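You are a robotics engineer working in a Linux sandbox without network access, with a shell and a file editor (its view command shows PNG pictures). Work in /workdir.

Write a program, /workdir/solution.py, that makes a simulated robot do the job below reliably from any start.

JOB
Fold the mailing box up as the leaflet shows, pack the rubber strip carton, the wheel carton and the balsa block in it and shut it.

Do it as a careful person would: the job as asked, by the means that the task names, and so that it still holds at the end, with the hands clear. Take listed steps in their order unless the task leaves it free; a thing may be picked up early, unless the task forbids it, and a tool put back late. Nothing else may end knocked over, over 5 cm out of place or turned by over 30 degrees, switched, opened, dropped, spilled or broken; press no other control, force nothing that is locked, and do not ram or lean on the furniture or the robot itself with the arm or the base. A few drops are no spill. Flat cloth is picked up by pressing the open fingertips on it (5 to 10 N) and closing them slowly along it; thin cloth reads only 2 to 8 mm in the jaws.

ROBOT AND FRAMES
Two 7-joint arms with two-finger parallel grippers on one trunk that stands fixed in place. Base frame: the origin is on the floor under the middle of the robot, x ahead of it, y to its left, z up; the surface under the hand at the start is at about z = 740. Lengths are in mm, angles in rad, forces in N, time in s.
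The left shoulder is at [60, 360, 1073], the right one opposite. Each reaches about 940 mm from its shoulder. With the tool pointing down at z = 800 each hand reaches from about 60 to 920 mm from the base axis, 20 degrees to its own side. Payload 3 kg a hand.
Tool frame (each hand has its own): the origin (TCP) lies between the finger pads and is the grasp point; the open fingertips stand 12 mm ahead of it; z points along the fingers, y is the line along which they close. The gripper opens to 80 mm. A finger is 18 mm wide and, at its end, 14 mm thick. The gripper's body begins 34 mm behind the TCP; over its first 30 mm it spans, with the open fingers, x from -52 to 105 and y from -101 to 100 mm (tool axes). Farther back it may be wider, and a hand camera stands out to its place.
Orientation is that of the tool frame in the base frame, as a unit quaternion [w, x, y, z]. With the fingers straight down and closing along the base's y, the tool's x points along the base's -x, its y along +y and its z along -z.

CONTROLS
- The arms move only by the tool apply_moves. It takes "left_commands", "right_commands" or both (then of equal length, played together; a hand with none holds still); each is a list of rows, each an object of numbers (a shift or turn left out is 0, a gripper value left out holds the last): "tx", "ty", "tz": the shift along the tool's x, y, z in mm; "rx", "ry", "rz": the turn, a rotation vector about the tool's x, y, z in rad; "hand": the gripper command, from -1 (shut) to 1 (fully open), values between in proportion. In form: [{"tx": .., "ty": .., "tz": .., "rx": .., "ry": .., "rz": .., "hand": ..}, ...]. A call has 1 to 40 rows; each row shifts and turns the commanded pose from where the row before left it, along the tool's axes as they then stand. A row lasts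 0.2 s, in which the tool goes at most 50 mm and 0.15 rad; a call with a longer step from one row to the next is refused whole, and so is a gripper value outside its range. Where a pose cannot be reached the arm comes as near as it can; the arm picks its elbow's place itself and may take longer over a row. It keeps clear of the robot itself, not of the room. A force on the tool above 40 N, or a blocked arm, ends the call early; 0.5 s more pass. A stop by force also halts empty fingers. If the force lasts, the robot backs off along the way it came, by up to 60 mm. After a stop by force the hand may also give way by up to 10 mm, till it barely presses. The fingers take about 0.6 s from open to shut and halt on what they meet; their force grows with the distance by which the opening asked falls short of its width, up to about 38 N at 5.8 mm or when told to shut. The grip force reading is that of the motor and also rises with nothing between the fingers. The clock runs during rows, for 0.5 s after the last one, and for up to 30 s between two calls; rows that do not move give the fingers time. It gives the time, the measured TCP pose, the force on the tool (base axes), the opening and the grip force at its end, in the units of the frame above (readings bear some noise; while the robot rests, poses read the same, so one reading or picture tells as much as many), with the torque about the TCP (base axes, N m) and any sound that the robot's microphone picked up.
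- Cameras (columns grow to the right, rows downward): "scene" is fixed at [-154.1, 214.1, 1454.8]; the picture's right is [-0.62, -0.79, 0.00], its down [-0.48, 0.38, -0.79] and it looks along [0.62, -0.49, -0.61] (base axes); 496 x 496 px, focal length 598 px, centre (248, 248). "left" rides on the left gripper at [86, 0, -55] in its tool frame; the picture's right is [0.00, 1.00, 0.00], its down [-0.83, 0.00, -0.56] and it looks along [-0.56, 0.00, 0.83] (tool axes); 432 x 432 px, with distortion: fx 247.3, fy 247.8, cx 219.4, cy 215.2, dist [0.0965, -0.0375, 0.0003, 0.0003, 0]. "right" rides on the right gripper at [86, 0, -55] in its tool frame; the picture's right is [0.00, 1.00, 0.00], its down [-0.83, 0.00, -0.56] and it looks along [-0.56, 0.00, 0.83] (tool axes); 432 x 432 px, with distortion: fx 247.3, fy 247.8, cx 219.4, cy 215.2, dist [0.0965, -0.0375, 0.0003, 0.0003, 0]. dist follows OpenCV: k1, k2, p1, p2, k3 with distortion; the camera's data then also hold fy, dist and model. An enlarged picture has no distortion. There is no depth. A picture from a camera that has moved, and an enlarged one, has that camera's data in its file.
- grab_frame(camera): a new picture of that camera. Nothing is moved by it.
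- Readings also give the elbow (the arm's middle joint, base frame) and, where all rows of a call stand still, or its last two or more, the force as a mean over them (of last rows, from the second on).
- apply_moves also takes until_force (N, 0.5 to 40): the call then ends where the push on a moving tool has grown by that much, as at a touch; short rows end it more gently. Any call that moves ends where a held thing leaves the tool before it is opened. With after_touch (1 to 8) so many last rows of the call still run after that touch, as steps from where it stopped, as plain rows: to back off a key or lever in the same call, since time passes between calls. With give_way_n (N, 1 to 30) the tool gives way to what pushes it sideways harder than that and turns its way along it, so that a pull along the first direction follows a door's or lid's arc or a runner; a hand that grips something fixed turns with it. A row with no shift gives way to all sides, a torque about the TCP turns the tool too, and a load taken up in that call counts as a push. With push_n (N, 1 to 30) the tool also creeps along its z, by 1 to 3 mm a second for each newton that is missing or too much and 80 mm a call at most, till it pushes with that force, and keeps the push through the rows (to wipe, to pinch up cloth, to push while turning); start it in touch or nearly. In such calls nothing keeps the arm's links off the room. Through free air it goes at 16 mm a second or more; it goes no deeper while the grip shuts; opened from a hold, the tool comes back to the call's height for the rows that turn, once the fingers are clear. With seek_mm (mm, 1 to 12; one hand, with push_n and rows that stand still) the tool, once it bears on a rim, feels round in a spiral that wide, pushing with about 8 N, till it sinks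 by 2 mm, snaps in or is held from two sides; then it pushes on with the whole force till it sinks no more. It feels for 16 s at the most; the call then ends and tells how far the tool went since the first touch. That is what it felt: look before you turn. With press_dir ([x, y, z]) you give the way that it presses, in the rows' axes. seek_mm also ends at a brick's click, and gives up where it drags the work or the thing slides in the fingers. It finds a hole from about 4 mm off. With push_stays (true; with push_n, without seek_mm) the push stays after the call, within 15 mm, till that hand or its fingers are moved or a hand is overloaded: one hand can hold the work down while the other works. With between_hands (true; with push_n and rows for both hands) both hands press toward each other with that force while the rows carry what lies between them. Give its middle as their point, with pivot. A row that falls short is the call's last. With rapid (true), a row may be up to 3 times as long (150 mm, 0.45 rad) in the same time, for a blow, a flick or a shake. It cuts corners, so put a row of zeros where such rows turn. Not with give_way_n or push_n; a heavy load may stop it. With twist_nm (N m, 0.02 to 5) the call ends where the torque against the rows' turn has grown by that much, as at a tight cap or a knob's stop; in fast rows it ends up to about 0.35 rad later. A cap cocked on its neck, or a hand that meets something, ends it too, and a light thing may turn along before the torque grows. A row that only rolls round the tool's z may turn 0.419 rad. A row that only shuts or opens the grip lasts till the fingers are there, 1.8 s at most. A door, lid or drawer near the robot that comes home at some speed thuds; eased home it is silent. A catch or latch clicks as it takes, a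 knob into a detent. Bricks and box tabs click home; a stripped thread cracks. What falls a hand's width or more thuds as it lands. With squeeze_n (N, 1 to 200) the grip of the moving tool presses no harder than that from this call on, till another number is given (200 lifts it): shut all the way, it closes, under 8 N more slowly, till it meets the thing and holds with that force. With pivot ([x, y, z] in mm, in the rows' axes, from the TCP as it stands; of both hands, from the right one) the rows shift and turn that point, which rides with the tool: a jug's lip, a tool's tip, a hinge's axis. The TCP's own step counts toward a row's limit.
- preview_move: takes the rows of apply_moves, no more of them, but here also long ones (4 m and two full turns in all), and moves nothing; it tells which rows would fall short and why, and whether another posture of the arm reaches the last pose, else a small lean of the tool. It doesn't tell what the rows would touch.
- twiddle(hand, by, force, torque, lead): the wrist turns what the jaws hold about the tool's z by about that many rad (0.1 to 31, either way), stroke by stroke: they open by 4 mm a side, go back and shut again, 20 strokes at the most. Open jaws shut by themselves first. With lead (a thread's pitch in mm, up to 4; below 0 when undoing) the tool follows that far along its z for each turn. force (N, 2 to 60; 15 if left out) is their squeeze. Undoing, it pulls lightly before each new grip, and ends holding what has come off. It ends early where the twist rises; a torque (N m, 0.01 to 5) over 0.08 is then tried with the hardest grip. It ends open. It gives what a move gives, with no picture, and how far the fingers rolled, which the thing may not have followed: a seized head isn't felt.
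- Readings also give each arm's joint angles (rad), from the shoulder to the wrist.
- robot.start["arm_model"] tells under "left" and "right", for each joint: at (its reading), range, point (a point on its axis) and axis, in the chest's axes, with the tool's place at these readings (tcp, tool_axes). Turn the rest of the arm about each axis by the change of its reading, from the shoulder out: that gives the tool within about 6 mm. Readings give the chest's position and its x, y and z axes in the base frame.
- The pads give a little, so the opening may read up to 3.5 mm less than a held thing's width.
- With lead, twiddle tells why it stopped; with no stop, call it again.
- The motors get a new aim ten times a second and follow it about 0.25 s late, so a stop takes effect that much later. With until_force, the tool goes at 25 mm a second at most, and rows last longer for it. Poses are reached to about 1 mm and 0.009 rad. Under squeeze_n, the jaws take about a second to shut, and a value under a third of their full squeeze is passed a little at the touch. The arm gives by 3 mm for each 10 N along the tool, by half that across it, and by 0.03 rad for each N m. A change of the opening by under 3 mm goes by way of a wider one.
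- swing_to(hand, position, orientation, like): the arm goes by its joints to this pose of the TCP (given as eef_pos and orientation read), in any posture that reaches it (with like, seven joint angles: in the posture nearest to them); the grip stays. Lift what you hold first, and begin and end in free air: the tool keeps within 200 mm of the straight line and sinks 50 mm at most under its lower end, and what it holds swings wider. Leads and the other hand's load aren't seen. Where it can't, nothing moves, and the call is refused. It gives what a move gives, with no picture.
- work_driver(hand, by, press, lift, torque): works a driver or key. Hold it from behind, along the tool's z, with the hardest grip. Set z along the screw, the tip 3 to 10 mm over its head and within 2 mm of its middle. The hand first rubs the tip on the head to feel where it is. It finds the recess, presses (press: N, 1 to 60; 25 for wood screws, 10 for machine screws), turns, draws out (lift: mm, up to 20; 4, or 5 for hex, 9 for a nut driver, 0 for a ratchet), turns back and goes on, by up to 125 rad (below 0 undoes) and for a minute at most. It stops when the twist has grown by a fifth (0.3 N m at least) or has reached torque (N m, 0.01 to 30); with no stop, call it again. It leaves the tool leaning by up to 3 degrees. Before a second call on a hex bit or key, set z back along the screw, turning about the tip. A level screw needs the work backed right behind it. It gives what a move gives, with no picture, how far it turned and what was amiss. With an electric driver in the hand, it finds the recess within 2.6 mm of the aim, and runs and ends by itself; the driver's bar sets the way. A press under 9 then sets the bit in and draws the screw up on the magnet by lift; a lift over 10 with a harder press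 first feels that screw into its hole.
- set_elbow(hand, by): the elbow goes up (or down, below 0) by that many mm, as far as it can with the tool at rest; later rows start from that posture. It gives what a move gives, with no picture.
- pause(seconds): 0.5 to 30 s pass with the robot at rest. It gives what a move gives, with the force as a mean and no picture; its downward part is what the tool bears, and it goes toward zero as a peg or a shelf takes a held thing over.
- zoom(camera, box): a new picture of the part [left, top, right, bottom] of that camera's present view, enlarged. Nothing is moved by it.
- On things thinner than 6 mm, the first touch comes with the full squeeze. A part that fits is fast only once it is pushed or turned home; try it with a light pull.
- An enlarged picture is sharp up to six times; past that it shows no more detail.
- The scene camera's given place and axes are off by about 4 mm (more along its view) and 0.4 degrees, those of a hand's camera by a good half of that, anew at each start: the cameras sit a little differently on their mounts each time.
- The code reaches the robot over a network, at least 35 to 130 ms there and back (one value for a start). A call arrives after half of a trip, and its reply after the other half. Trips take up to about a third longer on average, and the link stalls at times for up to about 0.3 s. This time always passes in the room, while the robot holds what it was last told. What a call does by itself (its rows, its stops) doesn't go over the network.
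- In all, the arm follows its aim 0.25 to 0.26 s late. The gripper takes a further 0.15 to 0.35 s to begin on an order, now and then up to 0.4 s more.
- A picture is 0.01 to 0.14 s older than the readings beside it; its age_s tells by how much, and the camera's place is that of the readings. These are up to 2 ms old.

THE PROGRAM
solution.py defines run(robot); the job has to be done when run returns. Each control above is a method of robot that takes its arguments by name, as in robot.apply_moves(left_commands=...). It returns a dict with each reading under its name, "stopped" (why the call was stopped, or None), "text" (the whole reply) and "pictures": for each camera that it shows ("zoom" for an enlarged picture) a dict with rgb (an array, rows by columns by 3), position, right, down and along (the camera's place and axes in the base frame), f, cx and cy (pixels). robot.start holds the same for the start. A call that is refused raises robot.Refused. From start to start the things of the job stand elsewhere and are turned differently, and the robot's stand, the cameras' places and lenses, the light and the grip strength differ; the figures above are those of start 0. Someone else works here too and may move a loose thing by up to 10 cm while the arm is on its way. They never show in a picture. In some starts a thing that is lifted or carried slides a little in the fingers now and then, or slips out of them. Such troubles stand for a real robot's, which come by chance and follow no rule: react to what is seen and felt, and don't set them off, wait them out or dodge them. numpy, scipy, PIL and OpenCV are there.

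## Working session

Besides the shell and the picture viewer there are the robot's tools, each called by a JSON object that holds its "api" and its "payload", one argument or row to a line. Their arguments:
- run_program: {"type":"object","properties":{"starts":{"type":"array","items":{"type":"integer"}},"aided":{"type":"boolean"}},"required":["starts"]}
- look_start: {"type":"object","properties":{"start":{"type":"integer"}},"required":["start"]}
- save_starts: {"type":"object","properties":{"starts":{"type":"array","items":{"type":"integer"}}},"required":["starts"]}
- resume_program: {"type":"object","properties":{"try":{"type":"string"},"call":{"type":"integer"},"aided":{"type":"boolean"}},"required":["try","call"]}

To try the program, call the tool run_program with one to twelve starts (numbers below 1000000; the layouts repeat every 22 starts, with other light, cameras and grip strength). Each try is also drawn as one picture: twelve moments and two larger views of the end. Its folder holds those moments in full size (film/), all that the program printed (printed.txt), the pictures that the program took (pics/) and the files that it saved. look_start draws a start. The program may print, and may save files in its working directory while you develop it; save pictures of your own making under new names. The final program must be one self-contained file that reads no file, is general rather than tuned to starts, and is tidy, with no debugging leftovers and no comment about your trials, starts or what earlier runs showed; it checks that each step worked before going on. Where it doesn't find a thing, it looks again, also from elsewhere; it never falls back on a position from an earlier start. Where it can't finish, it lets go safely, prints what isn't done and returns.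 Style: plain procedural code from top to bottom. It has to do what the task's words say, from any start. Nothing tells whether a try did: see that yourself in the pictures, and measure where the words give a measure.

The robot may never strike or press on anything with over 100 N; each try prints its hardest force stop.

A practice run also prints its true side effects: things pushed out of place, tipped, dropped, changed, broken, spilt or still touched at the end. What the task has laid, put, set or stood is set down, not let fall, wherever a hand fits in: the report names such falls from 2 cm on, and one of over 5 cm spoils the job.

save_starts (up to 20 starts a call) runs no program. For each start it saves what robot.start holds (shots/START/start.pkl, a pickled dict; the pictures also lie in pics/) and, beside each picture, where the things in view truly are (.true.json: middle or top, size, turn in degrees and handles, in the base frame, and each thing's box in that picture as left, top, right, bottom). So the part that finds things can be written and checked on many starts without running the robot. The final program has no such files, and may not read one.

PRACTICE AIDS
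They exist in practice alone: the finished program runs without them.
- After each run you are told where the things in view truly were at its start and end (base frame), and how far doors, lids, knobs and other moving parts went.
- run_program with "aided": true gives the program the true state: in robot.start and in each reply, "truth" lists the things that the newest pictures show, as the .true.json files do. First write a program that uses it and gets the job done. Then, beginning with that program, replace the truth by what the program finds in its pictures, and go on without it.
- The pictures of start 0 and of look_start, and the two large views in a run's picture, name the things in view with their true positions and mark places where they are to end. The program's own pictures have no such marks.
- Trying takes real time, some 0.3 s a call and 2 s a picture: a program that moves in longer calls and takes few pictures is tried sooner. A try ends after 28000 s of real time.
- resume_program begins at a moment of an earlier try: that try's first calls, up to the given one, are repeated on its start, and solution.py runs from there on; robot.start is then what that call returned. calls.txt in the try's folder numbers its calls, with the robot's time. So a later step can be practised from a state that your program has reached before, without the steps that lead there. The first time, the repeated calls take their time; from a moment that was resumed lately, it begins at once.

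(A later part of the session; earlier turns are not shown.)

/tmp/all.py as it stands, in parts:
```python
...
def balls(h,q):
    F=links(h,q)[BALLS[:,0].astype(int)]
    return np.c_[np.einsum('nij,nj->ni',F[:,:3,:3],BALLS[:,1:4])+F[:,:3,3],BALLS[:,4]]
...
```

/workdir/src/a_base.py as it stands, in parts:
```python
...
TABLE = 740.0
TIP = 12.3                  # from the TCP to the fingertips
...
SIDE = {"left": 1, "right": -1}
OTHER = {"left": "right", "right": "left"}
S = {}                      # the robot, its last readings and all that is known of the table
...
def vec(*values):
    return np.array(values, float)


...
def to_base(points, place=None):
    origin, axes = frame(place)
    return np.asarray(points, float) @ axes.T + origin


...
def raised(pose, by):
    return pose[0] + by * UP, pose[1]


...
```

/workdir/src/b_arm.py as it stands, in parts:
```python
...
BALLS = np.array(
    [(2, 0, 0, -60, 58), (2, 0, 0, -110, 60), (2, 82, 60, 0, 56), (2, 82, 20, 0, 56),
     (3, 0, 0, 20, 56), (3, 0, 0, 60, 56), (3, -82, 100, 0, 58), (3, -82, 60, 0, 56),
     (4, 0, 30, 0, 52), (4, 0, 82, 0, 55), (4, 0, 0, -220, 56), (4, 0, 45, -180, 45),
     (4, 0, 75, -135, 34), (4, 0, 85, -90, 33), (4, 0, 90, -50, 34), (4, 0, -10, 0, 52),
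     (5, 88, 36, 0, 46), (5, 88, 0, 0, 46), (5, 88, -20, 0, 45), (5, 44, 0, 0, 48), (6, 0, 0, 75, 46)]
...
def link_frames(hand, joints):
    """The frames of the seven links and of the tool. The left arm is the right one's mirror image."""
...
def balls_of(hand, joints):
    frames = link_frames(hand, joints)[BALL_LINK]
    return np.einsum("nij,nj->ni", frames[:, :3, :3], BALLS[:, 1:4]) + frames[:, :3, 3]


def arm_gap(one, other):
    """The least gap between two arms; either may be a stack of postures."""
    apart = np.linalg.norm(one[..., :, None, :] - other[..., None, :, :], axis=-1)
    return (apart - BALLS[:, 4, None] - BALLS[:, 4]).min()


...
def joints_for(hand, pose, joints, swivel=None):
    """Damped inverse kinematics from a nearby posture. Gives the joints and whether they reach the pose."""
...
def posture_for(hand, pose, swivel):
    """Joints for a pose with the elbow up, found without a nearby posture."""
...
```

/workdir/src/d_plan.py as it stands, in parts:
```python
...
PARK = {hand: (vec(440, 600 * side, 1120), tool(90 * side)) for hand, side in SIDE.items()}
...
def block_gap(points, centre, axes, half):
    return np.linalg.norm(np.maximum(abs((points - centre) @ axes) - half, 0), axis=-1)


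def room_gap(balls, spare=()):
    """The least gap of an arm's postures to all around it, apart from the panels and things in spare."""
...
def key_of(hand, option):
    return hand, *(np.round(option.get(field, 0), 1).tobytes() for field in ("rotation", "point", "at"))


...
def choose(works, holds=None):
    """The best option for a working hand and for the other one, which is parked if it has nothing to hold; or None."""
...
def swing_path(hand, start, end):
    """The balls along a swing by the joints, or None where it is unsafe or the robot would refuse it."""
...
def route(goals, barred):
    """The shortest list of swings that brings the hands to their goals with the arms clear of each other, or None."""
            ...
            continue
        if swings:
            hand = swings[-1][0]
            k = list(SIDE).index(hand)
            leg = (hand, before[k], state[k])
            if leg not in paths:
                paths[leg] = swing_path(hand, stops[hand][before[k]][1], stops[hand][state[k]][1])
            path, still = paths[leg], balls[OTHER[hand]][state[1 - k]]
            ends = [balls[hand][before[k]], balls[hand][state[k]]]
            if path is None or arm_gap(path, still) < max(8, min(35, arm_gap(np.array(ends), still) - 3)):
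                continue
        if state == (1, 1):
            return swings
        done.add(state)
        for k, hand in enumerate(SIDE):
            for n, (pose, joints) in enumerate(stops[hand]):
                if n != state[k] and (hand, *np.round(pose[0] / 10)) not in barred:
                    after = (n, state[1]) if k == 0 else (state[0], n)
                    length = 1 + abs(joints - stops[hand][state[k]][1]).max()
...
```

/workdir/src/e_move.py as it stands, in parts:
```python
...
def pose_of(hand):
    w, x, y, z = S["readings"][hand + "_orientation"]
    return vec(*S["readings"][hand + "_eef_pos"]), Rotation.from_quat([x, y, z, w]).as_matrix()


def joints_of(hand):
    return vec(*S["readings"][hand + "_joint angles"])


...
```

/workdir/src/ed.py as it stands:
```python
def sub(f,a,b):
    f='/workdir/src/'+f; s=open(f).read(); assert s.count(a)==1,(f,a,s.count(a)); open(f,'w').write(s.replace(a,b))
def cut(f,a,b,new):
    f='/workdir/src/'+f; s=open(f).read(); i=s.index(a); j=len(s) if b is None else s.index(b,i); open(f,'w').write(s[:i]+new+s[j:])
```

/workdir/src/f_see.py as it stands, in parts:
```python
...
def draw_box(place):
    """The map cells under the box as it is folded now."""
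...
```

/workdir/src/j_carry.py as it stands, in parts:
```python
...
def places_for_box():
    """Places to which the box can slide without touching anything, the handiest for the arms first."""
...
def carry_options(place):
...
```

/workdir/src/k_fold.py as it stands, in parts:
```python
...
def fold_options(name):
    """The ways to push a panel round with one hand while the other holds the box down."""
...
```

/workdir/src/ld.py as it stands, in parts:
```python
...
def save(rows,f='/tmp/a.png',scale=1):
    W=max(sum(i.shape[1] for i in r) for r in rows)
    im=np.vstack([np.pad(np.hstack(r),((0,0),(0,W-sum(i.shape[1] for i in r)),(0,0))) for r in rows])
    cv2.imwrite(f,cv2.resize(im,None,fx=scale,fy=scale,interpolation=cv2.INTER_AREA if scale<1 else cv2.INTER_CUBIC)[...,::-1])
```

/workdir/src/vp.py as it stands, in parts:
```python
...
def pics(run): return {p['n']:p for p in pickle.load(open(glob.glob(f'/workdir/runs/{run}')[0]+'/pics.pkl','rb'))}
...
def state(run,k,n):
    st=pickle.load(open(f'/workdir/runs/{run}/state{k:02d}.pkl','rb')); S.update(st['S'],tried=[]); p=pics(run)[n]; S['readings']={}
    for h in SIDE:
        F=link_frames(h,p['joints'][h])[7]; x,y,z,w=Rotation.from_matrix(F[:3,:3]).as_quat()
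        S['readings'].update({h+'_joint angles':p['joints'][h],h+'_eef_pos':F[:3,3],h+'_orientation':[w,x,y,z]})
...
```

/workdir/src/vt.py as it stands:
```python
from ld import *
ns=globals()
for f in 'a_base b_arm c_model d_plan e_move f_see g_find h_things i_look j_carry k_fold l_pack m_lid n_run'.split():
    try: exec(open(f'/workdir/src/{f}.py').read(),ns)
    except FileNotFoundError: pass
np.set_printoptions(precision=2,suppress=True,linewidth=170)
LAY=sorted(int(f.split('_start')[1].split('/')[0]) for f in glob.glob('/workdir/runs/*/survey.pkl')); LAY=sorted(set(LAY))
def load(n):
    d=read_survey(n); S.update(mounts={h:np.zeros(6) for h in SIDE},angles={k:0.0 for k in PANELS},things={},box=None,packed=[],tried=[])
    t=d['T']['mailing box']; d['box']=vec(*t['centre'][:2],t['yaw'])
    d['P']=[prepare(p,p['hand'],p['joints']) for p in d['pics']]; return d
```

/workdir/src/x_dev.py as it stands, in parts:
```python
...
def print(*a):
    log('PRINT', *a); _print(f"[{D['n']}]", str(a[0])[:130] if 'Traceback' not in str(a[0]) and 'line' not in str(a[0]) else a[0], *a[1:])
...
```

View /workdir/runs/072_start24/film.png

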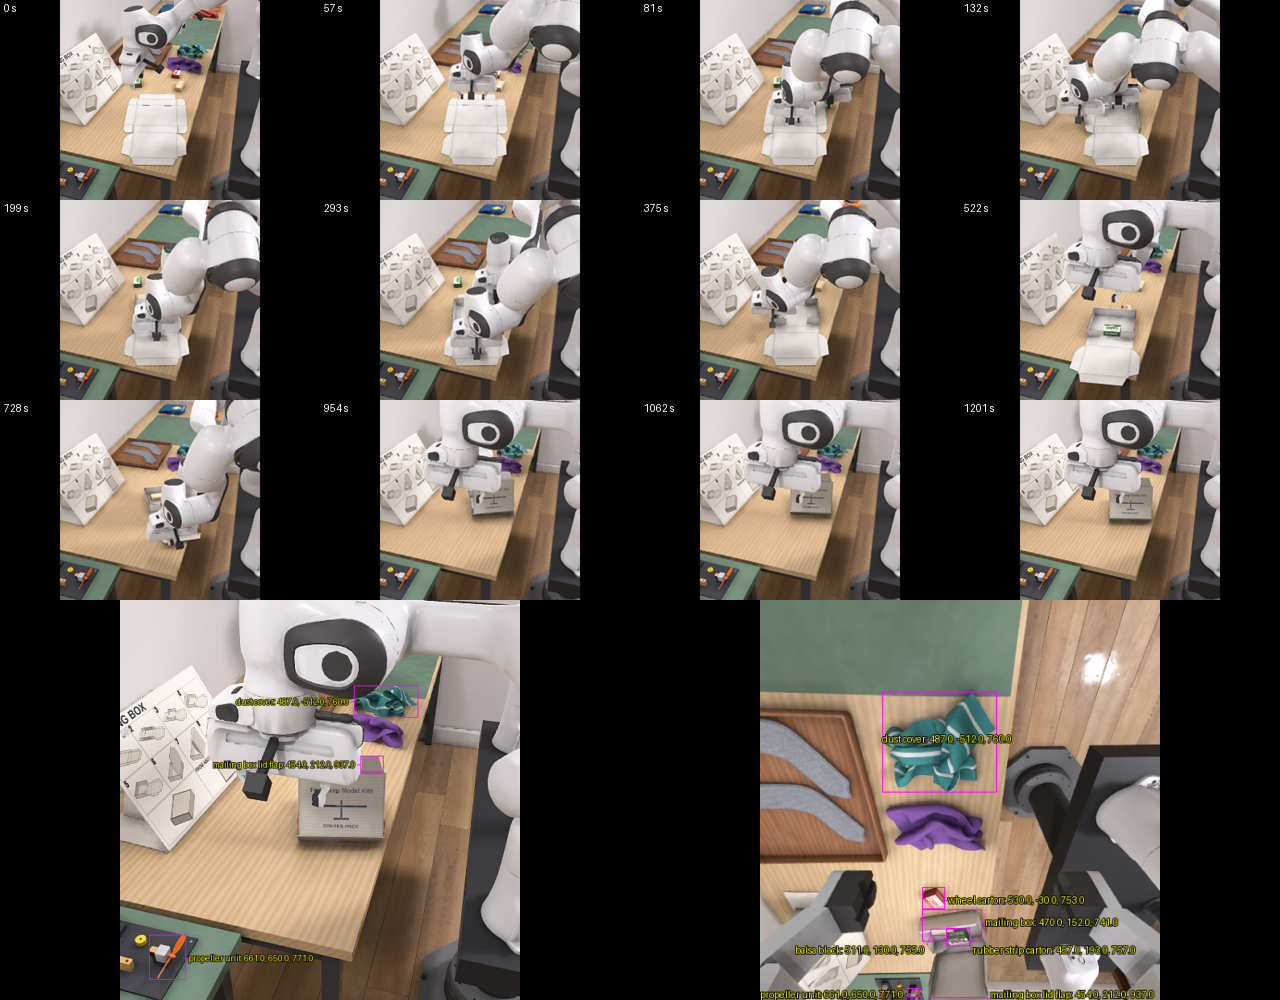

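```bash
cd /workdir/src; cat > /tmp/w27.py <<'E'
exec(open('/workdir/src/vp.py').read().split("if __name__")[0])
A=pics('072_start27'); n=max(A); print(sorted(A))
state('072_start27',1,n); p=A[n]; S['box']=p['box']; S['angles']['left side']=45.
for h,t in (('right',(-130,-62,133)),('left',(7,47,132))):
    P,R=pose_of(h); q,ok=joints_for(h,(to_base(vec(*t))-TIP*R[:,2],R),joints_of(h)); F=link_frames(h,q)[7]
    S['readings'].update({h+'_joint angles':q,h+'_eef_pos':F[:3,3]}); print(h,ok,q)
B={h:balls_of(h,joints_of(h)) for h in SIDE}
print('gap',arm_gap(B['left'],B['right']),[room_gap(B[h][None]) for h in SIDE])
for h in SIDE:
    pose,j=pose_of(h),joints_of(h); high=raised(pose,max(TABLE+340-pose[0][2],60))
    drawn_in = 0.85 * high[0] + 0.15 * vec(60, 360 * SIDE[h], high[0][2] - 400)
    for via in (drawn_in, high[0], (high[0] + PARK[h][0]) / 2, PARK[h][0]):
        there,ok=joints_for(h,(via,pose[1]),j,40); path=swing_path(h,joints_of(h),there)
        print(h,via,ok,None if path is None else [round(arm_gap(b,B[OTHER[h]])) for b in path])
        if ok: j=there
E
python3 /tmp/w27.py; grep "=====\|PRINT\|STOP\|CARRY\|\] go " ../runs/072_start32/log.txt | sed -n '/left front ear/,/right front ear/p' | cut -c1-130;  grep "=====\|PRINT\|STOP\|CARRY\|\] go " ../runs/072_start25/log.txt | sed -n '/left back ear/,/right back ear/p' | cut -c1-130; grep "=====\|PRINT\|STOP\|CARRY\|\] go \|thing" ../runs/072_start43/log.txt | sed -n '/pack the rubber/,$p' | cut -c1-130 | head -50
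```

```text
[7, 8, 11, 13, 17, 20, 23, 27, 28]
right True [ 0.17  0.73  0.97  1.92 -0.76  0.92  0.24]
left True [-1.19  0.92  1.43  2.36 -1.15  1.04 -0.86]
gap 4.931739606058997 [np.float64(118.19213770812092), np.float64(111.75638289655194)]
left [ 459.23  257.63 1020.  ] True [5, 6, 5, 5, 7, 10, 14, 18, 23, 27, 31, 28]
left [ 529.68  239.57 1080.  ] True [5, 8, 8, 12, 19, 28, 39, 51, 59, 52]
left [ 484.84  419.78 1100.  ] True [5, 15, 24, 32, 42, 53, 64, 75, 86, 96, 107, 117, 127, 136, 144, 152, 159, 166]
left [ 440.  600. 1120.] True [5, 19, 33, 46, 59, 73, 87, 101, 116, 130, 143, 157, 170, 183, 195, 207, 219, 230, 241, 252, 262, 271, 281, 289]
right [ 320.9    94.84 1020.  ] True [5, 12, 18, 26, 33, 39, 46, 52, 56, 62, 69, 78, 87]
right [ 366.94  175.1  1080.  ] True [5, 2, 1, -4, -6, -14, -13, -5, 10]
right [ 403.47 -212.45 1100.  ] True [5, 12, 20, 30, 41, 53, 65, 76, 87, 97, 104, 112, 122, 132, 142, 153, 164, 175, 186, 199, 211, 224, 236, 248, 261, 273, 286, 298, 310, 322, 334, 345, 357, 368]
right [ 440. -600. 1120.] True None
[100 195s] ===== 3 fold in the left front ear
[100 195s] go r-180 l90@0,148
[111 219s] STOP apply_moves stopped in row 19 (left hand): the force on the tool passed its limit at 40 N (the readings are from a
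[111 219s] PRINT fold in the left front ear: the right hand did not get through: stopped in row 19 (left hand): the force on the t
[115 222s] go l-90@0,45 r-
[118 230s] go r-90@0,150 l-
[121 238s] go r0 l-90@0,148
[121 238s] PRINT fold in the left front ear: no safe way for the arms
[121 238s] go l0@0,45 r-
[125 250s] go r-90 l90@0,60
[125 250s] PRINT fold in the left front ear: no safe way for the arms
[125 250s] go r90@0,45 l-
[129 262s] go r180 l90@0,245
[129 262s] PRINT fold in the left front ear: no safe way for the arms
[129 262s] go l-180@0,45 r-
[132 274s] go r90 l-90@0,245
[148 314s] go r-90@0,45 l-
[151 321s] ===== 4 fold in the right front ear
[135 269s] ===== 5 fold in the left back ear
[135 269s] go l90 r-90@0,-105
[135 269s] PRINT fold in the left back ear: no safe way for the arms
[135 269s] go l90@0,45 r-
[136 269s] go r-90 l90@0,245
[153 307s] go r0@0,45 l-
[156 312s] ===== 6 fold in the right back ear
[230 441s] ===== 8 pack the rubber strip carton
[230 441s] go l30@5,2 r-
[234 452s] thing rubber strip carton [878. 112. 212.] score 1.00 err [ 2. -1.] 1
[240 461s] go l-180@-4,0 r-
[243 465s] thing rubber strip carton [836.4  97.2 212. ] score 0.65 err [1.4 0.2] 1
[248 475s] STOP apply_moves stopped in row 4 (left hand): the force on the tool changed by as much as was asked; the commanded pos
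[251 478s] go r0@0,0 l-
[255 490s] thing rubber strip carton [709.5  54.2 212. ] score 0.43 err [-2.5 -0.8] 0
[261 504s] STOP apply_moves stopped in row 7 (right hand): the force on the tool changed by as much as was asked; the commanded po
[265 507s] thing rubber strip carton [490.8 170.1 212. ] score 0.92 err [-0.2  0.1] -1
[265 507s] ===== 9 pack the wheel carton
[265 507s] go r-90@-0,-4 l-
[267 514s] thing wheel carton [802. -32. 124.] score 0.93 err [-1.  1.] -1
[272 524s] STOP apply_moves stopped in row 4 (right hand): the force on the tool changed by as much as was asked; the commanded po
[275 527s] go l0@0,0 r-
[279 539s] thing wheel carton [710.4  59.4 120. ] score 0.53 err [-0.6  0.4] 0
[284 550s] STOP apply_moves stopped in row 2 (left hand): the force on the tool changed by as much as was asked; the commanded pos
[286 554s] STOP apply_moves stopped in row 4 (left hand): the force on the tool changed by as much as was asked; the commanded pos
[289 557s] PRINT pack the wheel carton: the wheel carton does not go into its place
[289 557s] go l90@0,120 r-
[291 560s] go r0@0,0 l-
[294 567s] go l180@0,0 r-
[298 577s] thing wheel carton [709.4  56.4 116. ] score 0.23 err [-0.6 -2.6] -4
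[304 592s] STOP apply_moves stopped in row 7 (left hand): the force on the tool changed by as much as was asked; the commanded pos
[308 595s] thing wheel carton [397.8 119.9 120. ] score 0.88 err [ 1.8 -5.1] 3
[308 595s] ===== 10 pack the balsa block
[308 595s] go r0@0,0 l-
[311 605s] thing balsa block [746. -62. 140.] score 0.56 err [0. 1.] 2
[315 614s] STOP apply_moves stopped in row 16 (right hand): the held thing left the tool; the commanded pose is now the measured o
[315 614s] PRINT pack the balsa block: the right hand did not get through: stopped in row 16 (right hand): the held thing left the
[317 615s] go l90@0,120 r-
[320 623s] go l0@0,0 r-
[322 627s] thing balsa block None score 0.12 
[322 627s] go r0@545,94 l-
[326 638s] thing balsa block [624.  36. 176.] score 0.54 err [1. 2.] 6
[326 638s] go l180@0,0 r-
[330 648s] thing balsa block [624.  32. 172.] score 0.37 err [ 1. -2.] 2
[336 661s] STOP apply_moves stopped in row 7 (left hand): the force on the tool changed by as much as was asked; the commanded pos
[340 664s] thing balsa block [470.3 146.4  24. ] score 0.42 err [2.3 0.4] 0
[340 664s] ===== 11 crease the left wing
[340 664s] PRINT crease the left wing: no posture of the arms reaches there
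[340 664s] go l90@0,120 r-
[342 668s] PRINT crease the left wing: no posture of the arms reaches there
[342 668s] go r0@0,120 l-
[346 677s] PRINT crease the left wing: no posture of the arms reaches there
[346 677s] go l-180@0,120 r-
[350 688s] PRINT crease the left wing: no posture of the arms reaches there
[350 688s] go r0@0,120 l-
[354 699s] PRINT crease the left wing: no posture of the arms reaches there
[354 699s] go l0@0,120 r-
```

```bash
cd /workdir/src; grep -c REFUSED ../runs/072_*/log.txt | tr '\n' ' '; cat > /tmp/e.py <<'E'
exec(open('ed.py').read())
sub('d_plan.py','''            ends = [balls[hand][before[k]], balls[hand][state[k]]]
            if path is None or arm_gap(path, still) < max(8, min(35, arm_gap(np.array(ends), still) - 3)):
''','''            if path is None or arm_gap(path[-1], still) < 8 or arm_gap(path, still) < min(35, arm_gap(path[[0, -1]], still) - 3):
''')
E
python3 /tmp/e.py; cat > /tmp/w25.py <<'E'
exec(open('/workdir/src/vp.py').read().split("if __name__")[0])
def tr(run,k,n,name):
    state(run,k,n); p=pics(run)[n]; S['box']=p['box']; S['aim']={h:pose_of(h) for h in SIDE}
    for _ in range(4):
        ch=choose(*fold_options(name)); goals={o['hand']:(o['poses'][0],o['joints']) for o in ch}
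        r=route(goals,set()); print(run,[(o['hand'],np.round(o['joints'],1)) for o in ch],'route',r and len(r))
        B={h:balls_of(h,goals[h][1]) for h in SIDE}; print('   goal gap',arm_gap(B['left'],B['right']))
        if r is None:
            for h in SIDE:
                pose,j=goals[h]; high=raised(pose,max(TABLE+340-pose[0][2],60))
                drawn_in = 0.85 * high[0] + 0.15 * vec(60, 360 * SIDE[h], high[0][2] - 400)
                for via in (drawn_in, high[0], (high[0] + PARK[h][0]) / 2, PARK[h][0]):
                    there,ok=joints_for(h,(via,pose[1]),j,40); path=swing_path(h,there,goals[h][1])
                    print('     ',h,via,ok,np.round(there,1),None if path is None else round(arm_gap(path,B[OTHER[h]])), swing_path(h,posture_for(h,PARK[h],35)[0],there) is not None)
                    if ok: j=there
        S['tried']+=3*[key_of(o['hand'],o) for o in ch]
tr('072_start25',5,135,'left back ear'); tr('072_start32',3,121,'left front ear')
E
python3 /tmp/w25.py
```

```text
../runs/072_start23/log.txt:1 ../runs/072_start24/log.txt:0 ../runs/072_start25/log.txt:1 ../runs/072_start27/log.txt:0 ../runs/072_start28/log.txt:0 ../runs/072_start29/log.txt:0 ../runs/072_start30/log.txt:0 ../runs/072_start32/log.txt:3 ../runs/072_start36/log.txt:0 ../runs/072_start39/log.txt:0 ../runs/072_start41/log.txt:0 ../runs/072_start43/log.txt:0 072_start25 [('left', array([-1.5,  1.3,  1.7,  2.9, -1.4,  1.4,  0.2])), ('right', array([-0.1,  0.8,  0.9,  1.8, -0.8,  1. , -0.8]))] route 2
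   goal gap 123.33054002746891
072_start25 [('right', array([ 0.3,  0.8,  0.9,  1.8, -0.8,  1. , -0.3])), ('left', array([-1.9,  1.3,  1.6,  2.8, -1.4,  1.4, -0.4]))] route 3
   goal gap 66.91683200224219
072_start25 [('left', array([-1.5,  1.3,  1.7,  2.9, -1.4,  1.4,  0.2])), ('right', array([ 0. ,  0.8,  0.9,  1.7, -0.8,  1. , -0.7]))] route 2
   goal gap 83.92325486085949
072_start25 [('left', array([-1.5,  1.3,  1.7,  2.9, -1.4,  1.4, -1.4])), ('right', array([-0.1,  0.8,  0.9,  1.8, -0.8,  1. , -0.8]))] route 2
   goal gap 98.03294314941508
072_start32 [('right', array([-1.9,  1. ,  1.7,  2.7, -1.1,  1.4,  0.3])), ('left', array([-0.1,  0.7,  1.1,  2.1, -0.8,  0.9,  0.3]))] route 2
   goal gap 135.326328063442
072_start32 [('right', array([-2.4,  0.6,  1.9,  2.9, -0.5,  0.8,  1.2])), ('left', array([-0.1,  0.7,  1.1,  2.1, -0.8,  0.9, -2.8]))] route 2
   goal gap 140.2226338635265
072_start32 [('right', array([-1.9,  1. ,  1.7,  2.7, -1.1,  1.4,  0.3])), ('left', array([-0.4,  0.6,  1.3,  2.4, -0.9,  0.8,  0.3]))] route 2
   goal gap 220.78318292012807
072_start32 [('right', array([-2.4,  0.6,  1.9,  2.9, -0.5,  0.8,  1.2])), ('left', array([-0.4,  0.6,  1.3,  2.4, -0.9,  0.8, -2.8]))] route 2
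   goal gap 213.4420473083419
```

```bash
cd /workdir/src; grep -h -B1 "REFUSED" ../runs/072_*/log.txt | cut -c1-260; grep -h "REFUSED" ../runs/0[56]*/log.txt | cut -d' ' -f3- | cut -c1-150 | sort | uniq -c | sort -rn | head
```

```text
[481 883s] go r0@0,0 l-
[481 883s] REFUSED swing_to it found no way there; nothing moved
--
[135 269s] go l90 r-90@0,-105
[135 269s] REFUSED swing_to it found no way there; nothing moved
--
[121 238s] go r0 l-90@0,148
[121 238s] REFUSED swing_to it found no way there; nothing moved
--
[125 250s] go r-90 l90@0,60
[125 250s] REFUSED swing_to it found no way there; nothing moved
--
[129 262s] go r180 l90@0,245
[129 262s] REFUSED swing_to it found no way there; nothing moved
      7 REFUSED swing_to it found no way there; nothing moved
```

```bash
cd /workdir/src; cat > /tmp/w25.py <<'E'
exec(open('/workdir/src/vp.py').read().split("if __name__")[0])
def tr(run,k,n,name):
    state(run,k,n); p=pics(run)[n]; S['box']=p['box']; S['aim']={h:pose_of(h) for h in SIDE}; print(run,S['box'])
    for _ in range(4):
        ch=choose(*fold_options(name)); goals={o['hand']:(o['poses'][0],o['joints']) for o in ch}
        r=route(goals,set())
        for h,pose,j in r:
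            b=balls_of(h,j); own=(block_gap(b, vec(60, 360 * SIDE[h], 900), np.eye(3), vec(105, 105, 230)) - BALLS[:,4])[4:]
            d=np.linalg.norm(b[:4,None]-b[None,15:],axis=-1)-BALLS[:4,4,None]-BALLS[15:,4]
            print('   ',h,np.round(pose[0]),np.round(j,2),'from',np.round(joints_of(h),1),'own',round(own.min()),own.argmin()+4,'upper',round(d.min()))
        print()
        S['tried']+=3*[key_of(o['hand'],o) for o in ch]
tr('072_start25',5,135,'left back ear'); tr('072_start32',3,121,'left front ear')
E
python3 /tmp/w25.py; sed -n '133,138p' ../runs/072_start25/calls.txt | cut -c1-250;  sed -n '119,136p' ../runs/072_start32/calls.txt | cut -c1-200
```

```text
072_start25 [498.55 165.14  21.69]
    left [331. 218. 882.] [-1.51  1.32  1.67  2.89 -1.41  1.35  0.18] from [-0.9  0.5  1.7  2.  -0.6  1.6 -0.3] own 14 9 upper 247
    right [537.  68. 882.] [-0.09  0.79  0.94  1.81 -0.78  0.96 -0.75] from [-2.3  0.9  2.1  2.2 -0.8  1.5 -1.5] own 151 4 upper 288

    right [ 386. -191. 1100.] [-1.76  0.83  2.39  2.53 -0.54  1.33 -0.98] from [-2.3  0.9  2.1  2.2 -0.8  1.5 -1.5] own 127 31 upper 287
    left [408. 393. 882.] [-1.94  1.31  1.63  2.76 -1.41  1.35 -0.38] from [-0.9  0.5  1.7  2.  -0.6  1.6 -0.3] own 17 12 upper 265
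    right [331. 218. 882.] [ 0.3   0.78  0.95  1.82 -0.78  0.96 -0.35] from [-2.3  0.9  2.1  2.2 -0.8  1.5 -1.5] own 128 4 upper 288

    left [331. 218. 882.] [-1.51  1.32  1.67  2.89 -1.41  1.35  0.18] from [-0.9  0.5  1.7  2.  -0.6  1.6 -0.3] own 14 9 upper 247
    right [521. 109. 882.] [ 0.02  0.81  0.91  1.74 -0.76  0.98 -0.71] from [-2.3  0.9  2.1  2.2 -0.8  1.5 -1.5] own 147 4 upper 288

    left [334. 223. 882.] [-1.53  1.32  1.67  2.89 -1.41  1.35 -1.41] from [-0.9  0.5  1.7  2.  -0.6  1.6 -0.3] own 14 12 upper 247
    right [537.  68. 882.] [-0.09  0.79  0.94  1.81 -0.78  0.96 -0.75] from [-2.3  0.9  2.1  2.2 -0.8  1.5 -1.5] own 151 4 upper 288

072_start32 [ 434.88 -256.49   20.59]
    right [ 355. -413.  882.] [-1.93  0.97  1.7   2.73 -1.06  1.4   0.34] from [-1.   0.6  2.2  2.1 -0.7  1.7 -0.6] own 43 12 upper 268
    left [ 383. -118.  882.] [-0.05  0.71  1.08  2.07 -0.83  0.89  0.3 ] from [-2.3  0.9  2.1  2.2 -0.8  1.5 -1.5] own 151 4 upper 288

    right [ 346. -415.  882.] [-2.4   0.64  1.86  2.9  -0.52  0.79  1.24] from [-1.   0.6  2.2  2.1 -0.7  1.7 -0.6] own 46 13 upper 243
    left [ 383. -118.  882.] [-0.05  0.71  1.08  2.07 -0.83  0.89 -2.84] from [-2.3  0.9  2.1  2.2 -0.8  1.5 -1.5] own 151 4 upper 288

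    right [ 355. -413.  882.] [-1.93  0.97  1.7   2.73 -1.06  1.4   0.34] from [-1.   0.6  2.2  2.1 -0.7  1.7 -0.6] own 43 12 upper 268
    left [349. -27. 882.] [-0.44  0.63  1.33  2.39 -0.91  0.81  0.35] from [-2.3  0.9  2.1  2.2 -0.8  1.5 -1.5] own 119 12 upper 288

    right [ 346. -415.  882.] [-2.4   0.64  1.86  2.9  -0.52  0.79  1.24] from [-1.   0.6  2.2  2.1 -0.7  1.7 -0.6] own 46 13 upper 243
    left [349. -27. 882.] [-0.44  0.63  1.33  2.39 -0.91  0.81 -2.8 ] from [-2.3  0.9  2.1  2.2 -0.8  1.5 -1.5] own 119 12 upper 288

133 266.8 s swing_to
134 268.7 s swing_to
135 268.8 s grab_frame
136 270.8 s grab_frame
137 273.8 s swing_to
138 276.1 s swing_to
119 234.9 s swing_to
120 237.8 s swing_to
121 237.8 s grab_frame
122 244.0 s swing_to
123 248.1 s swing_to
124 249.7 s swing_to
125 249.7 s grab_frame
126 253.2 s swing_to
127 257.3 s swing_to
128 262.2 s swing_to
129 262.3 s grab_frame
130 269.1 s swing_to
131 273.9 s swing_to
132 273.9 s grab_frame
133 279.9 s swing_to
134 286.2 s swing_to
135 286.3 s grab_frame
136 286.4 s grab_frame
```

```bash
cd /workdir/src; cat > /tmp/w43.py <<'E'
exec(open('/workdir/src/vp.py').read().split("if __name__")[0])
run='072_start43'; print(sorted(pics(run))[-9:]); state(run,11,342); p=pics(run)[342]; S['box']=p['box']; S['aim']={h:pose_of(h) for h in SIDE}; print(S['box'],S['things'],S['packed'])
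here=S['box']; P=places_for_box(); print(len(P))
for place in P:
    way=choose(carry_options(place)); S['box']=place; suits=choose(*fold_options('left wing')); S['box']=here; print(place,bool(way),bool(suits))
im=np.dstack([(S['table']>0)*120+draw_box(S['box'])*120,(S['clutter'][0][1]==0)*200,(S['clutter'][2][1]==0)*200]).astype(np.uint8)[::-1,::-1]
save([[im]],scale=2)
E
python3 /tmp/w43.py
```

```text
[322, 326, 330, 340, 342, 346, 350, 354, 358]
[429.15 156.7   24.82] {} ['rubber strip carton', 'wheel carton', 'balsa block']
0
```

View /tmp/a.png

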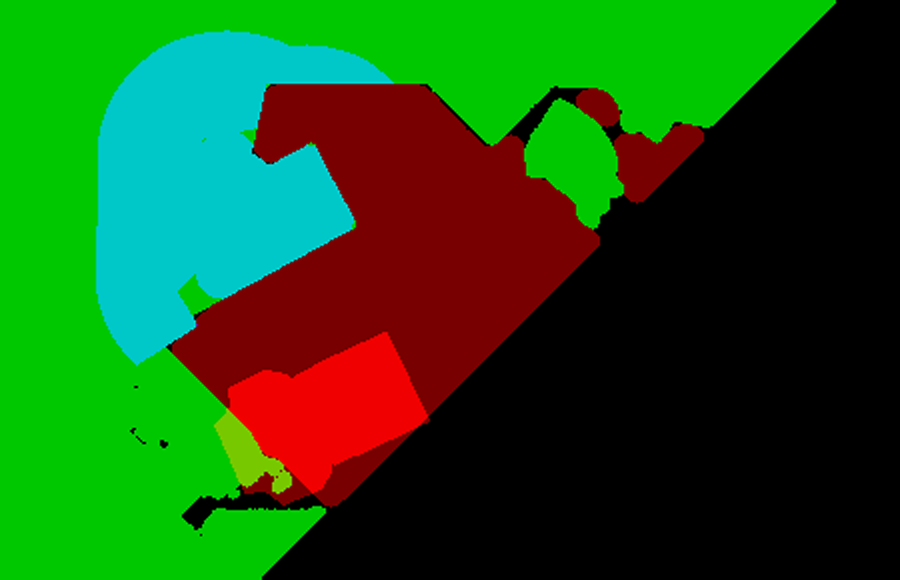

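```bash
cd /workdir/src; grep "=====\|PRINT\|STOP\|CARRY\|\] go \|thing" ../runs/072_start28/log.txt | sed -n '/pack the balsa/,/crease the left/p' | cut -c1-130 | head -50;  grep "=====\|PRINT\|CARRY\|\] go \|thing" ../runs/072_start41/log.txt | sed -n '/pack the rubber/,/crease the left/p' | cut -c1-130 | head -50; python3 - <<'E'
import pickle
P=pickle.load(open('/workdir/runs/072_start28/pics.pkl','rb'))
for p in P:
    if 284<p['n']<360: t=p['T']['balsa block']; print(p['n'],t['centre'],t['yaw'],t.get('tilt'),p['T']['mailing box']['centre'],p['T']['mailing box']['yaw'])
E
```

```text
[284 530s] ===== 10 pack the balsa block
[284 530s] go r180@0,0 l-
[286 534s] thing balsa block [ 572. -592.   44.] score 0.68 err [-1.  1.] 2
[290 543s] STOP apply_moves stopped in row 15 (right hand): the held thing left the tool; the commanded pose is now the measured o
[290 543s] PRINT pack the balsa block: the right hand did not get through: stopped in row 15 (right hand): the held thing left the
[292 544s] go l0@0,120 r-
[295 553s] thing balsa block [ 535.8 -409.5   40. ] score 0.39 err [0.8 0.5] 3
[295 553s] go r0@0,0 l-
[298 561s] thing balsa block [ 537.8 -415.5   28. ] score 0.35 err [ 2.8 -5.5] -9
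[300 565s] STOP apply_moves stopped in row 4 (right hand): the force on the tool changed by as much as was asked; the commanded po
[300 565s] PRINT pack the balsa block: the fingers met something beside the balsa block
[302 566s] go l-90@0,120 r-
[305 574s] go r0@0,0 l-
[308 581s] thing balsa block [ 537.8 -417.5   24. ] score 0.26 err [ 2.8 -7.5] -13
[310 584s] STOP apply_moves stopped in row 4 (right hand): the force on the tool changed by as much as was asked; the commanded po
[310 584s] PRINT pack the balsa block: the fingers met something beside the balsa block
[312 586s] go l-180@0,120 r-
[315 594s] thing balsa block [ 535.8 -411.5   32. ] score 0.36 err [ 0.8 -1.5] -5
[315 594s] go r180@0,0 l-
[318 603s] thing balsa block [ 535.8 -415.5   24. ] score 0.37 err [ 0.8 -5.5] -13
[320 607s] STOP apply_moves stopped in row 6 (right hand): the force on the tool changed by as much as was asked; the commanded po
[320 607s] PRINT pack the balsa block: the fingers met something beside the balsa block
[322 609s] go l0@0,120 r-
[325 617s] go r0@0,0 l-
[328 625s] thing balsa block [ 537.8 -417.5   24. ] score 0.25 err [ 2.8 -7.5] -13
[330 628s] STOP apply_moves stopped in row 4 (right hand): the force on the tool changed by as much as was asked; the commanded po
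[330 628s] PRINT pack the balsa block: the fingers met something beside the balsa block
[332 630s] go r-90@0,120 l-
[334 634s] go r180@0,0 l-
[336 636s] thing balsa block [ 533.8 -415.5   24. ] score 0.35 err [-1.2 -6.5] -13
[342 649s] STOP apply_moves stopped in row 7 (right hand): the force on the tool changed by as much as was asked; the commanded po
[346 651s] thing balsa block [ 502.4 -308.9    4. ] score 0.79 err [0.4 2.1] -2
[346 651s] ===== 11 crease the left wing
[242 474s] ===== 8 pack the rubber strip carton
[242 474s] go l-15@7,-2 r-
[245 482s] thing rubber strip carton [860. 124.  52.] score 0.89 err [0. 1.] 1
[253 494s] go l0@0,0 r-
[255 496s] thing rubber strip carton [734.5 121.6  36. ] score 0.20 err [-3.5 -0.4] 0
[259 503s] STOP apply_moves stopped in row 8 (left hand): the held thing left the tool; the commanded pose is now the measured one
[259 503s] PRINT pack the rubber strip carton: the left hand did not get through: stopped in row 8 (left hand): the held thing lef
[261 505s] go r0@0,45 l-
[265 514s] go r180@0,0 l-
[267 518s] thing rubber strip carton [735.2 125.7  32. ] score 0.65 err [-1.8  1.7] 1
[267 518s] go l180@0,0 r-
[271 531s] thing rubber strip carton [739.2 125.7  28. ] score 0.34 err [2.2 1.7] -3
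[281 547s] thing rubber strip carton [550.  106.6   4. ] score 0.90 err [-2.  -1.4] 1
[281 547s] ===== 9 pack the wheel carton
[281 547s] go r150@-6,3 l-
[284 558s] thing wheel carton [ 892. -112.  220.] score 0.55 err [0. 1.] -1
[292 571s] go r0@0,0 l-
[294 575s] thing wheel carton [713.5 -85.9 200. ] score 0.43 err [0.5 0.1] 2
[294 575s] go l180@0,0 r-
[298 588s] thing wheel carton [715.5 -85.9 200. ] score 0.42 err [2.5 0.1] 2
[308 604s] thing wheel carton [512.2  46.8 272. ] score 0.88 err [0.2 1.8] 3
[308 604s] ===== 10 pack the balsa block
[308 604s] go r0@0,0 l-
[312 616s] thing balsa block [ 808. -180.   24.] score 0.34 err [1. 1.] 0
[316 625s] STOP apply_moves stopped in row 16 (right hand): the held thing left the tool; the commanded pose is now the measured o
[316 625s] PRINT pack the balsa block: the right hand did not get through: stopped in row 16 (right hand): the held thing left the
[318 627s] go l90@0,120 r-
[321 636s] go l0@0,0 r-
[323 639s] thing balsa block [683.4 -55.1  12. ] score 0.50 err [-0.6 -0.1] 1
[323 639s] go r180@0,0 l-
[327 650s] thing balsa block [683.4 -53.1  12. ] score 0.46 err [-0.6  1.9] 1
[337 665s] thing balsa block [587.5  40.    0. ] score 0.87 err [0.5 2. ] -1
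[337 665s] ===== 11 crease the left wing
286 [573.0, -593.0, 752.0] 42.0 0 [469.0, -294.0, 741.0] 4.0
295 [535.0, -410.0, 752.0] 37.0 0 [469.0, -294.0, 741.0] 4.0
298 [535.0, -410.0, 752.0] 37.0 0 [469.0, -294.0, 741.0] 4.0
305 [535.0, -410.0, 752.0] 37.0 0 [469.0, -293.0, 741.0] 4.0
308 [535.0, -410.0, 752.0] 37.0 0 [469.0, -293.0, 741.0] 4.0
315 [535.0, -410.0, 752.0] 37.0 0 [469.0, -293.0, 741.0] 4.0
318 [535.0, -410.0, 752.0] 37.0 0 [469.0, -293.0, 741.0] 4.0
325 [535.0, -410.0, 752.0] 37.0 0 [468.0, -287.0, 741.0] 5.0
328 [535.0, -410.0, 752.0] 37.0 0 [468.0, -287.0, 741.0] 5.0
334 [535.0, -409.0, 752.0] 37.0 0 [468.0, -287.0, 741.0] 5.0
336 [535.0, -409.0, 752.0] 37.0 0 [468.0, -287.0, 741.0] 5.0
346 [502.0, -311.0, 755.0] 6.0 0 [469.0, -289.0, 741.0] 5.0
349 [502.0, -311.0, 755.0] 6.0 0 [469.0, -289.0, 741.0] 5.0
350 [502.0, -311.0, 755.0] 6.0 0 [469.0, -289.0, 741.0] 5.0
```

```bash
cd /workdir/src; wc -l *.py; cat mkd; cat mk; cat a_base.py
```

```text
    84 a_base.py
    95 b_arm.py
    57 c_model.py
   146 d_plan.py
    31 dry.py
   159 e_move.py
     4 ed.py
    95 f_see.py
    22 fake.py
   154 g_find.py
    93 h_things.py
    87 i_look.py
   115 j_carry.py
   224 k_fold.py
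   186 l_pack.py
     7 ld.py
    88 m_lid.py
    49 n_run.py
    12 tsurv.py
    14 tthing.py
    18 vmap.py
    29 vp.py
    11 vt.py
    11 why.py
    85 x_dev.py
    26 x_survey.py
  1902 total
#!/usr/bin/env python3
# mkd [state.pkl] [extra files]: builds the dev solution
import sys,pickle,zlib,base64
src=''.join(open(f'/workdir/src/{f}.py').read() for f in 'a_base b_arm c_model d_plan e_move f_see g_find h_things i_look j_carry k_fold l_pack m_lid n_run x_dev'.split())
for a in sys.argv[1:]:
    if a.endswith('.pkl'):
        raw=open(a,'rb').read(); st=pickle.loads(raw); print('resume at call',st['n'],'after',st['done'][-1])
        src+=f"\nD['resume']={base64.b64encode(zlib.compress(raw)).decode()!r}\n"
    elif a.endswith('.py'): src+=open(a).read()
    else: src+='\n'+a+'\n'
open('/workdir/solution.py','w').write(src); compile(src,'s','exec')
#!/bin/sh
cd /workdir/src; cat "$@" > /workdir/solution.py
"""Fold the mailing box, pack the two cartons and the balsa block in it and shut it.

Lengths are in mm and angles in degrees unless said otherwise. A pose is (position, rotation matrix).
The box's frame stands on the table under the middle of the bottom panel, with y toward the lid.
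A step that goes wrong raises RuntimeError; the hands then back off, look again and repeat it.
"""
import heapq

import cv2
import numpy as np
from scipy.optimize import least_squares
from scipy.spatial.transform import Rotation

TABLE = 740.0
TIP = 12.3                  # from the TCP to the fingertips
CARD = 3.0
HOVER = 130.0               # fingertip height between steps
UP = np.array([0.0, 0.0, 1.0])
SIDE = {"left": 1, "right": -1}
OTHER = {"left": "right", "right": "left"}

S = {}                      # the robot, its last readings and all that is known of the table


# ---------------------------------------------------------------- geometry

def vec(*values):
    return np.array(values, float)


def sin(degrees):
    return np.sin(np.radians(degrees))


def cos(degrees):
    return np.cos(np.radians(degrees))


def heading(azimuth):
    return vec(cos(azimuth), sin(azimuth), 0)


def turn(axis, degrees):
    return Rotation.from_rotvec(np.radians(degrees) * np.asarray(axis, float)).as_matrix()


def tool(camera, lean=0, toward=0):
    """Fingers down, the camera on the side of one azimuth, the wrist leaning toward another."""
    return turn(heading(toward + 90), lean) @ turn(UP, camera - 180) @ np.diag([-1.0, 1, -1])


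def frame(place=None):
    """The pose of a place (x, y, yaw) on the table; the box's if none is given."""
    x, y, yaw = S["box"] if place is None else place
    return vec(x, y, TABLE), turn(UP, yaw)


def to_base(points, place=None):
    origin, axes = frame(place)
    return np.asarray(points, float) @ axes.T + origin


def to_box(points, place=None):
    origin, axes = frame(place)
    return (np.asarray(points, float) - origin) @ axes


def tips_at(point, rotation, place=None):
    """The TCP pose that puts the middle of the fingertips at a point; both are given in the box's frame."""
    return to_base(vec(*point) - TIP * rotation[:, 2], place), frame(place)[1] @ rotation


def raised(pose, by):
    return pose[0] + by * UP, pose[1]


def half_width(rotation, direction):
    """How far the shut fingertips reach from their middle in a direction."""
    return 9 * abs(rotation[:, 0] @ direction) + 13.3 * abs(rotation[:, 1] @ direction)


def rotation_vector(matrix):
    return Rotation.from_matrix(matrix).as_rotvec()
```

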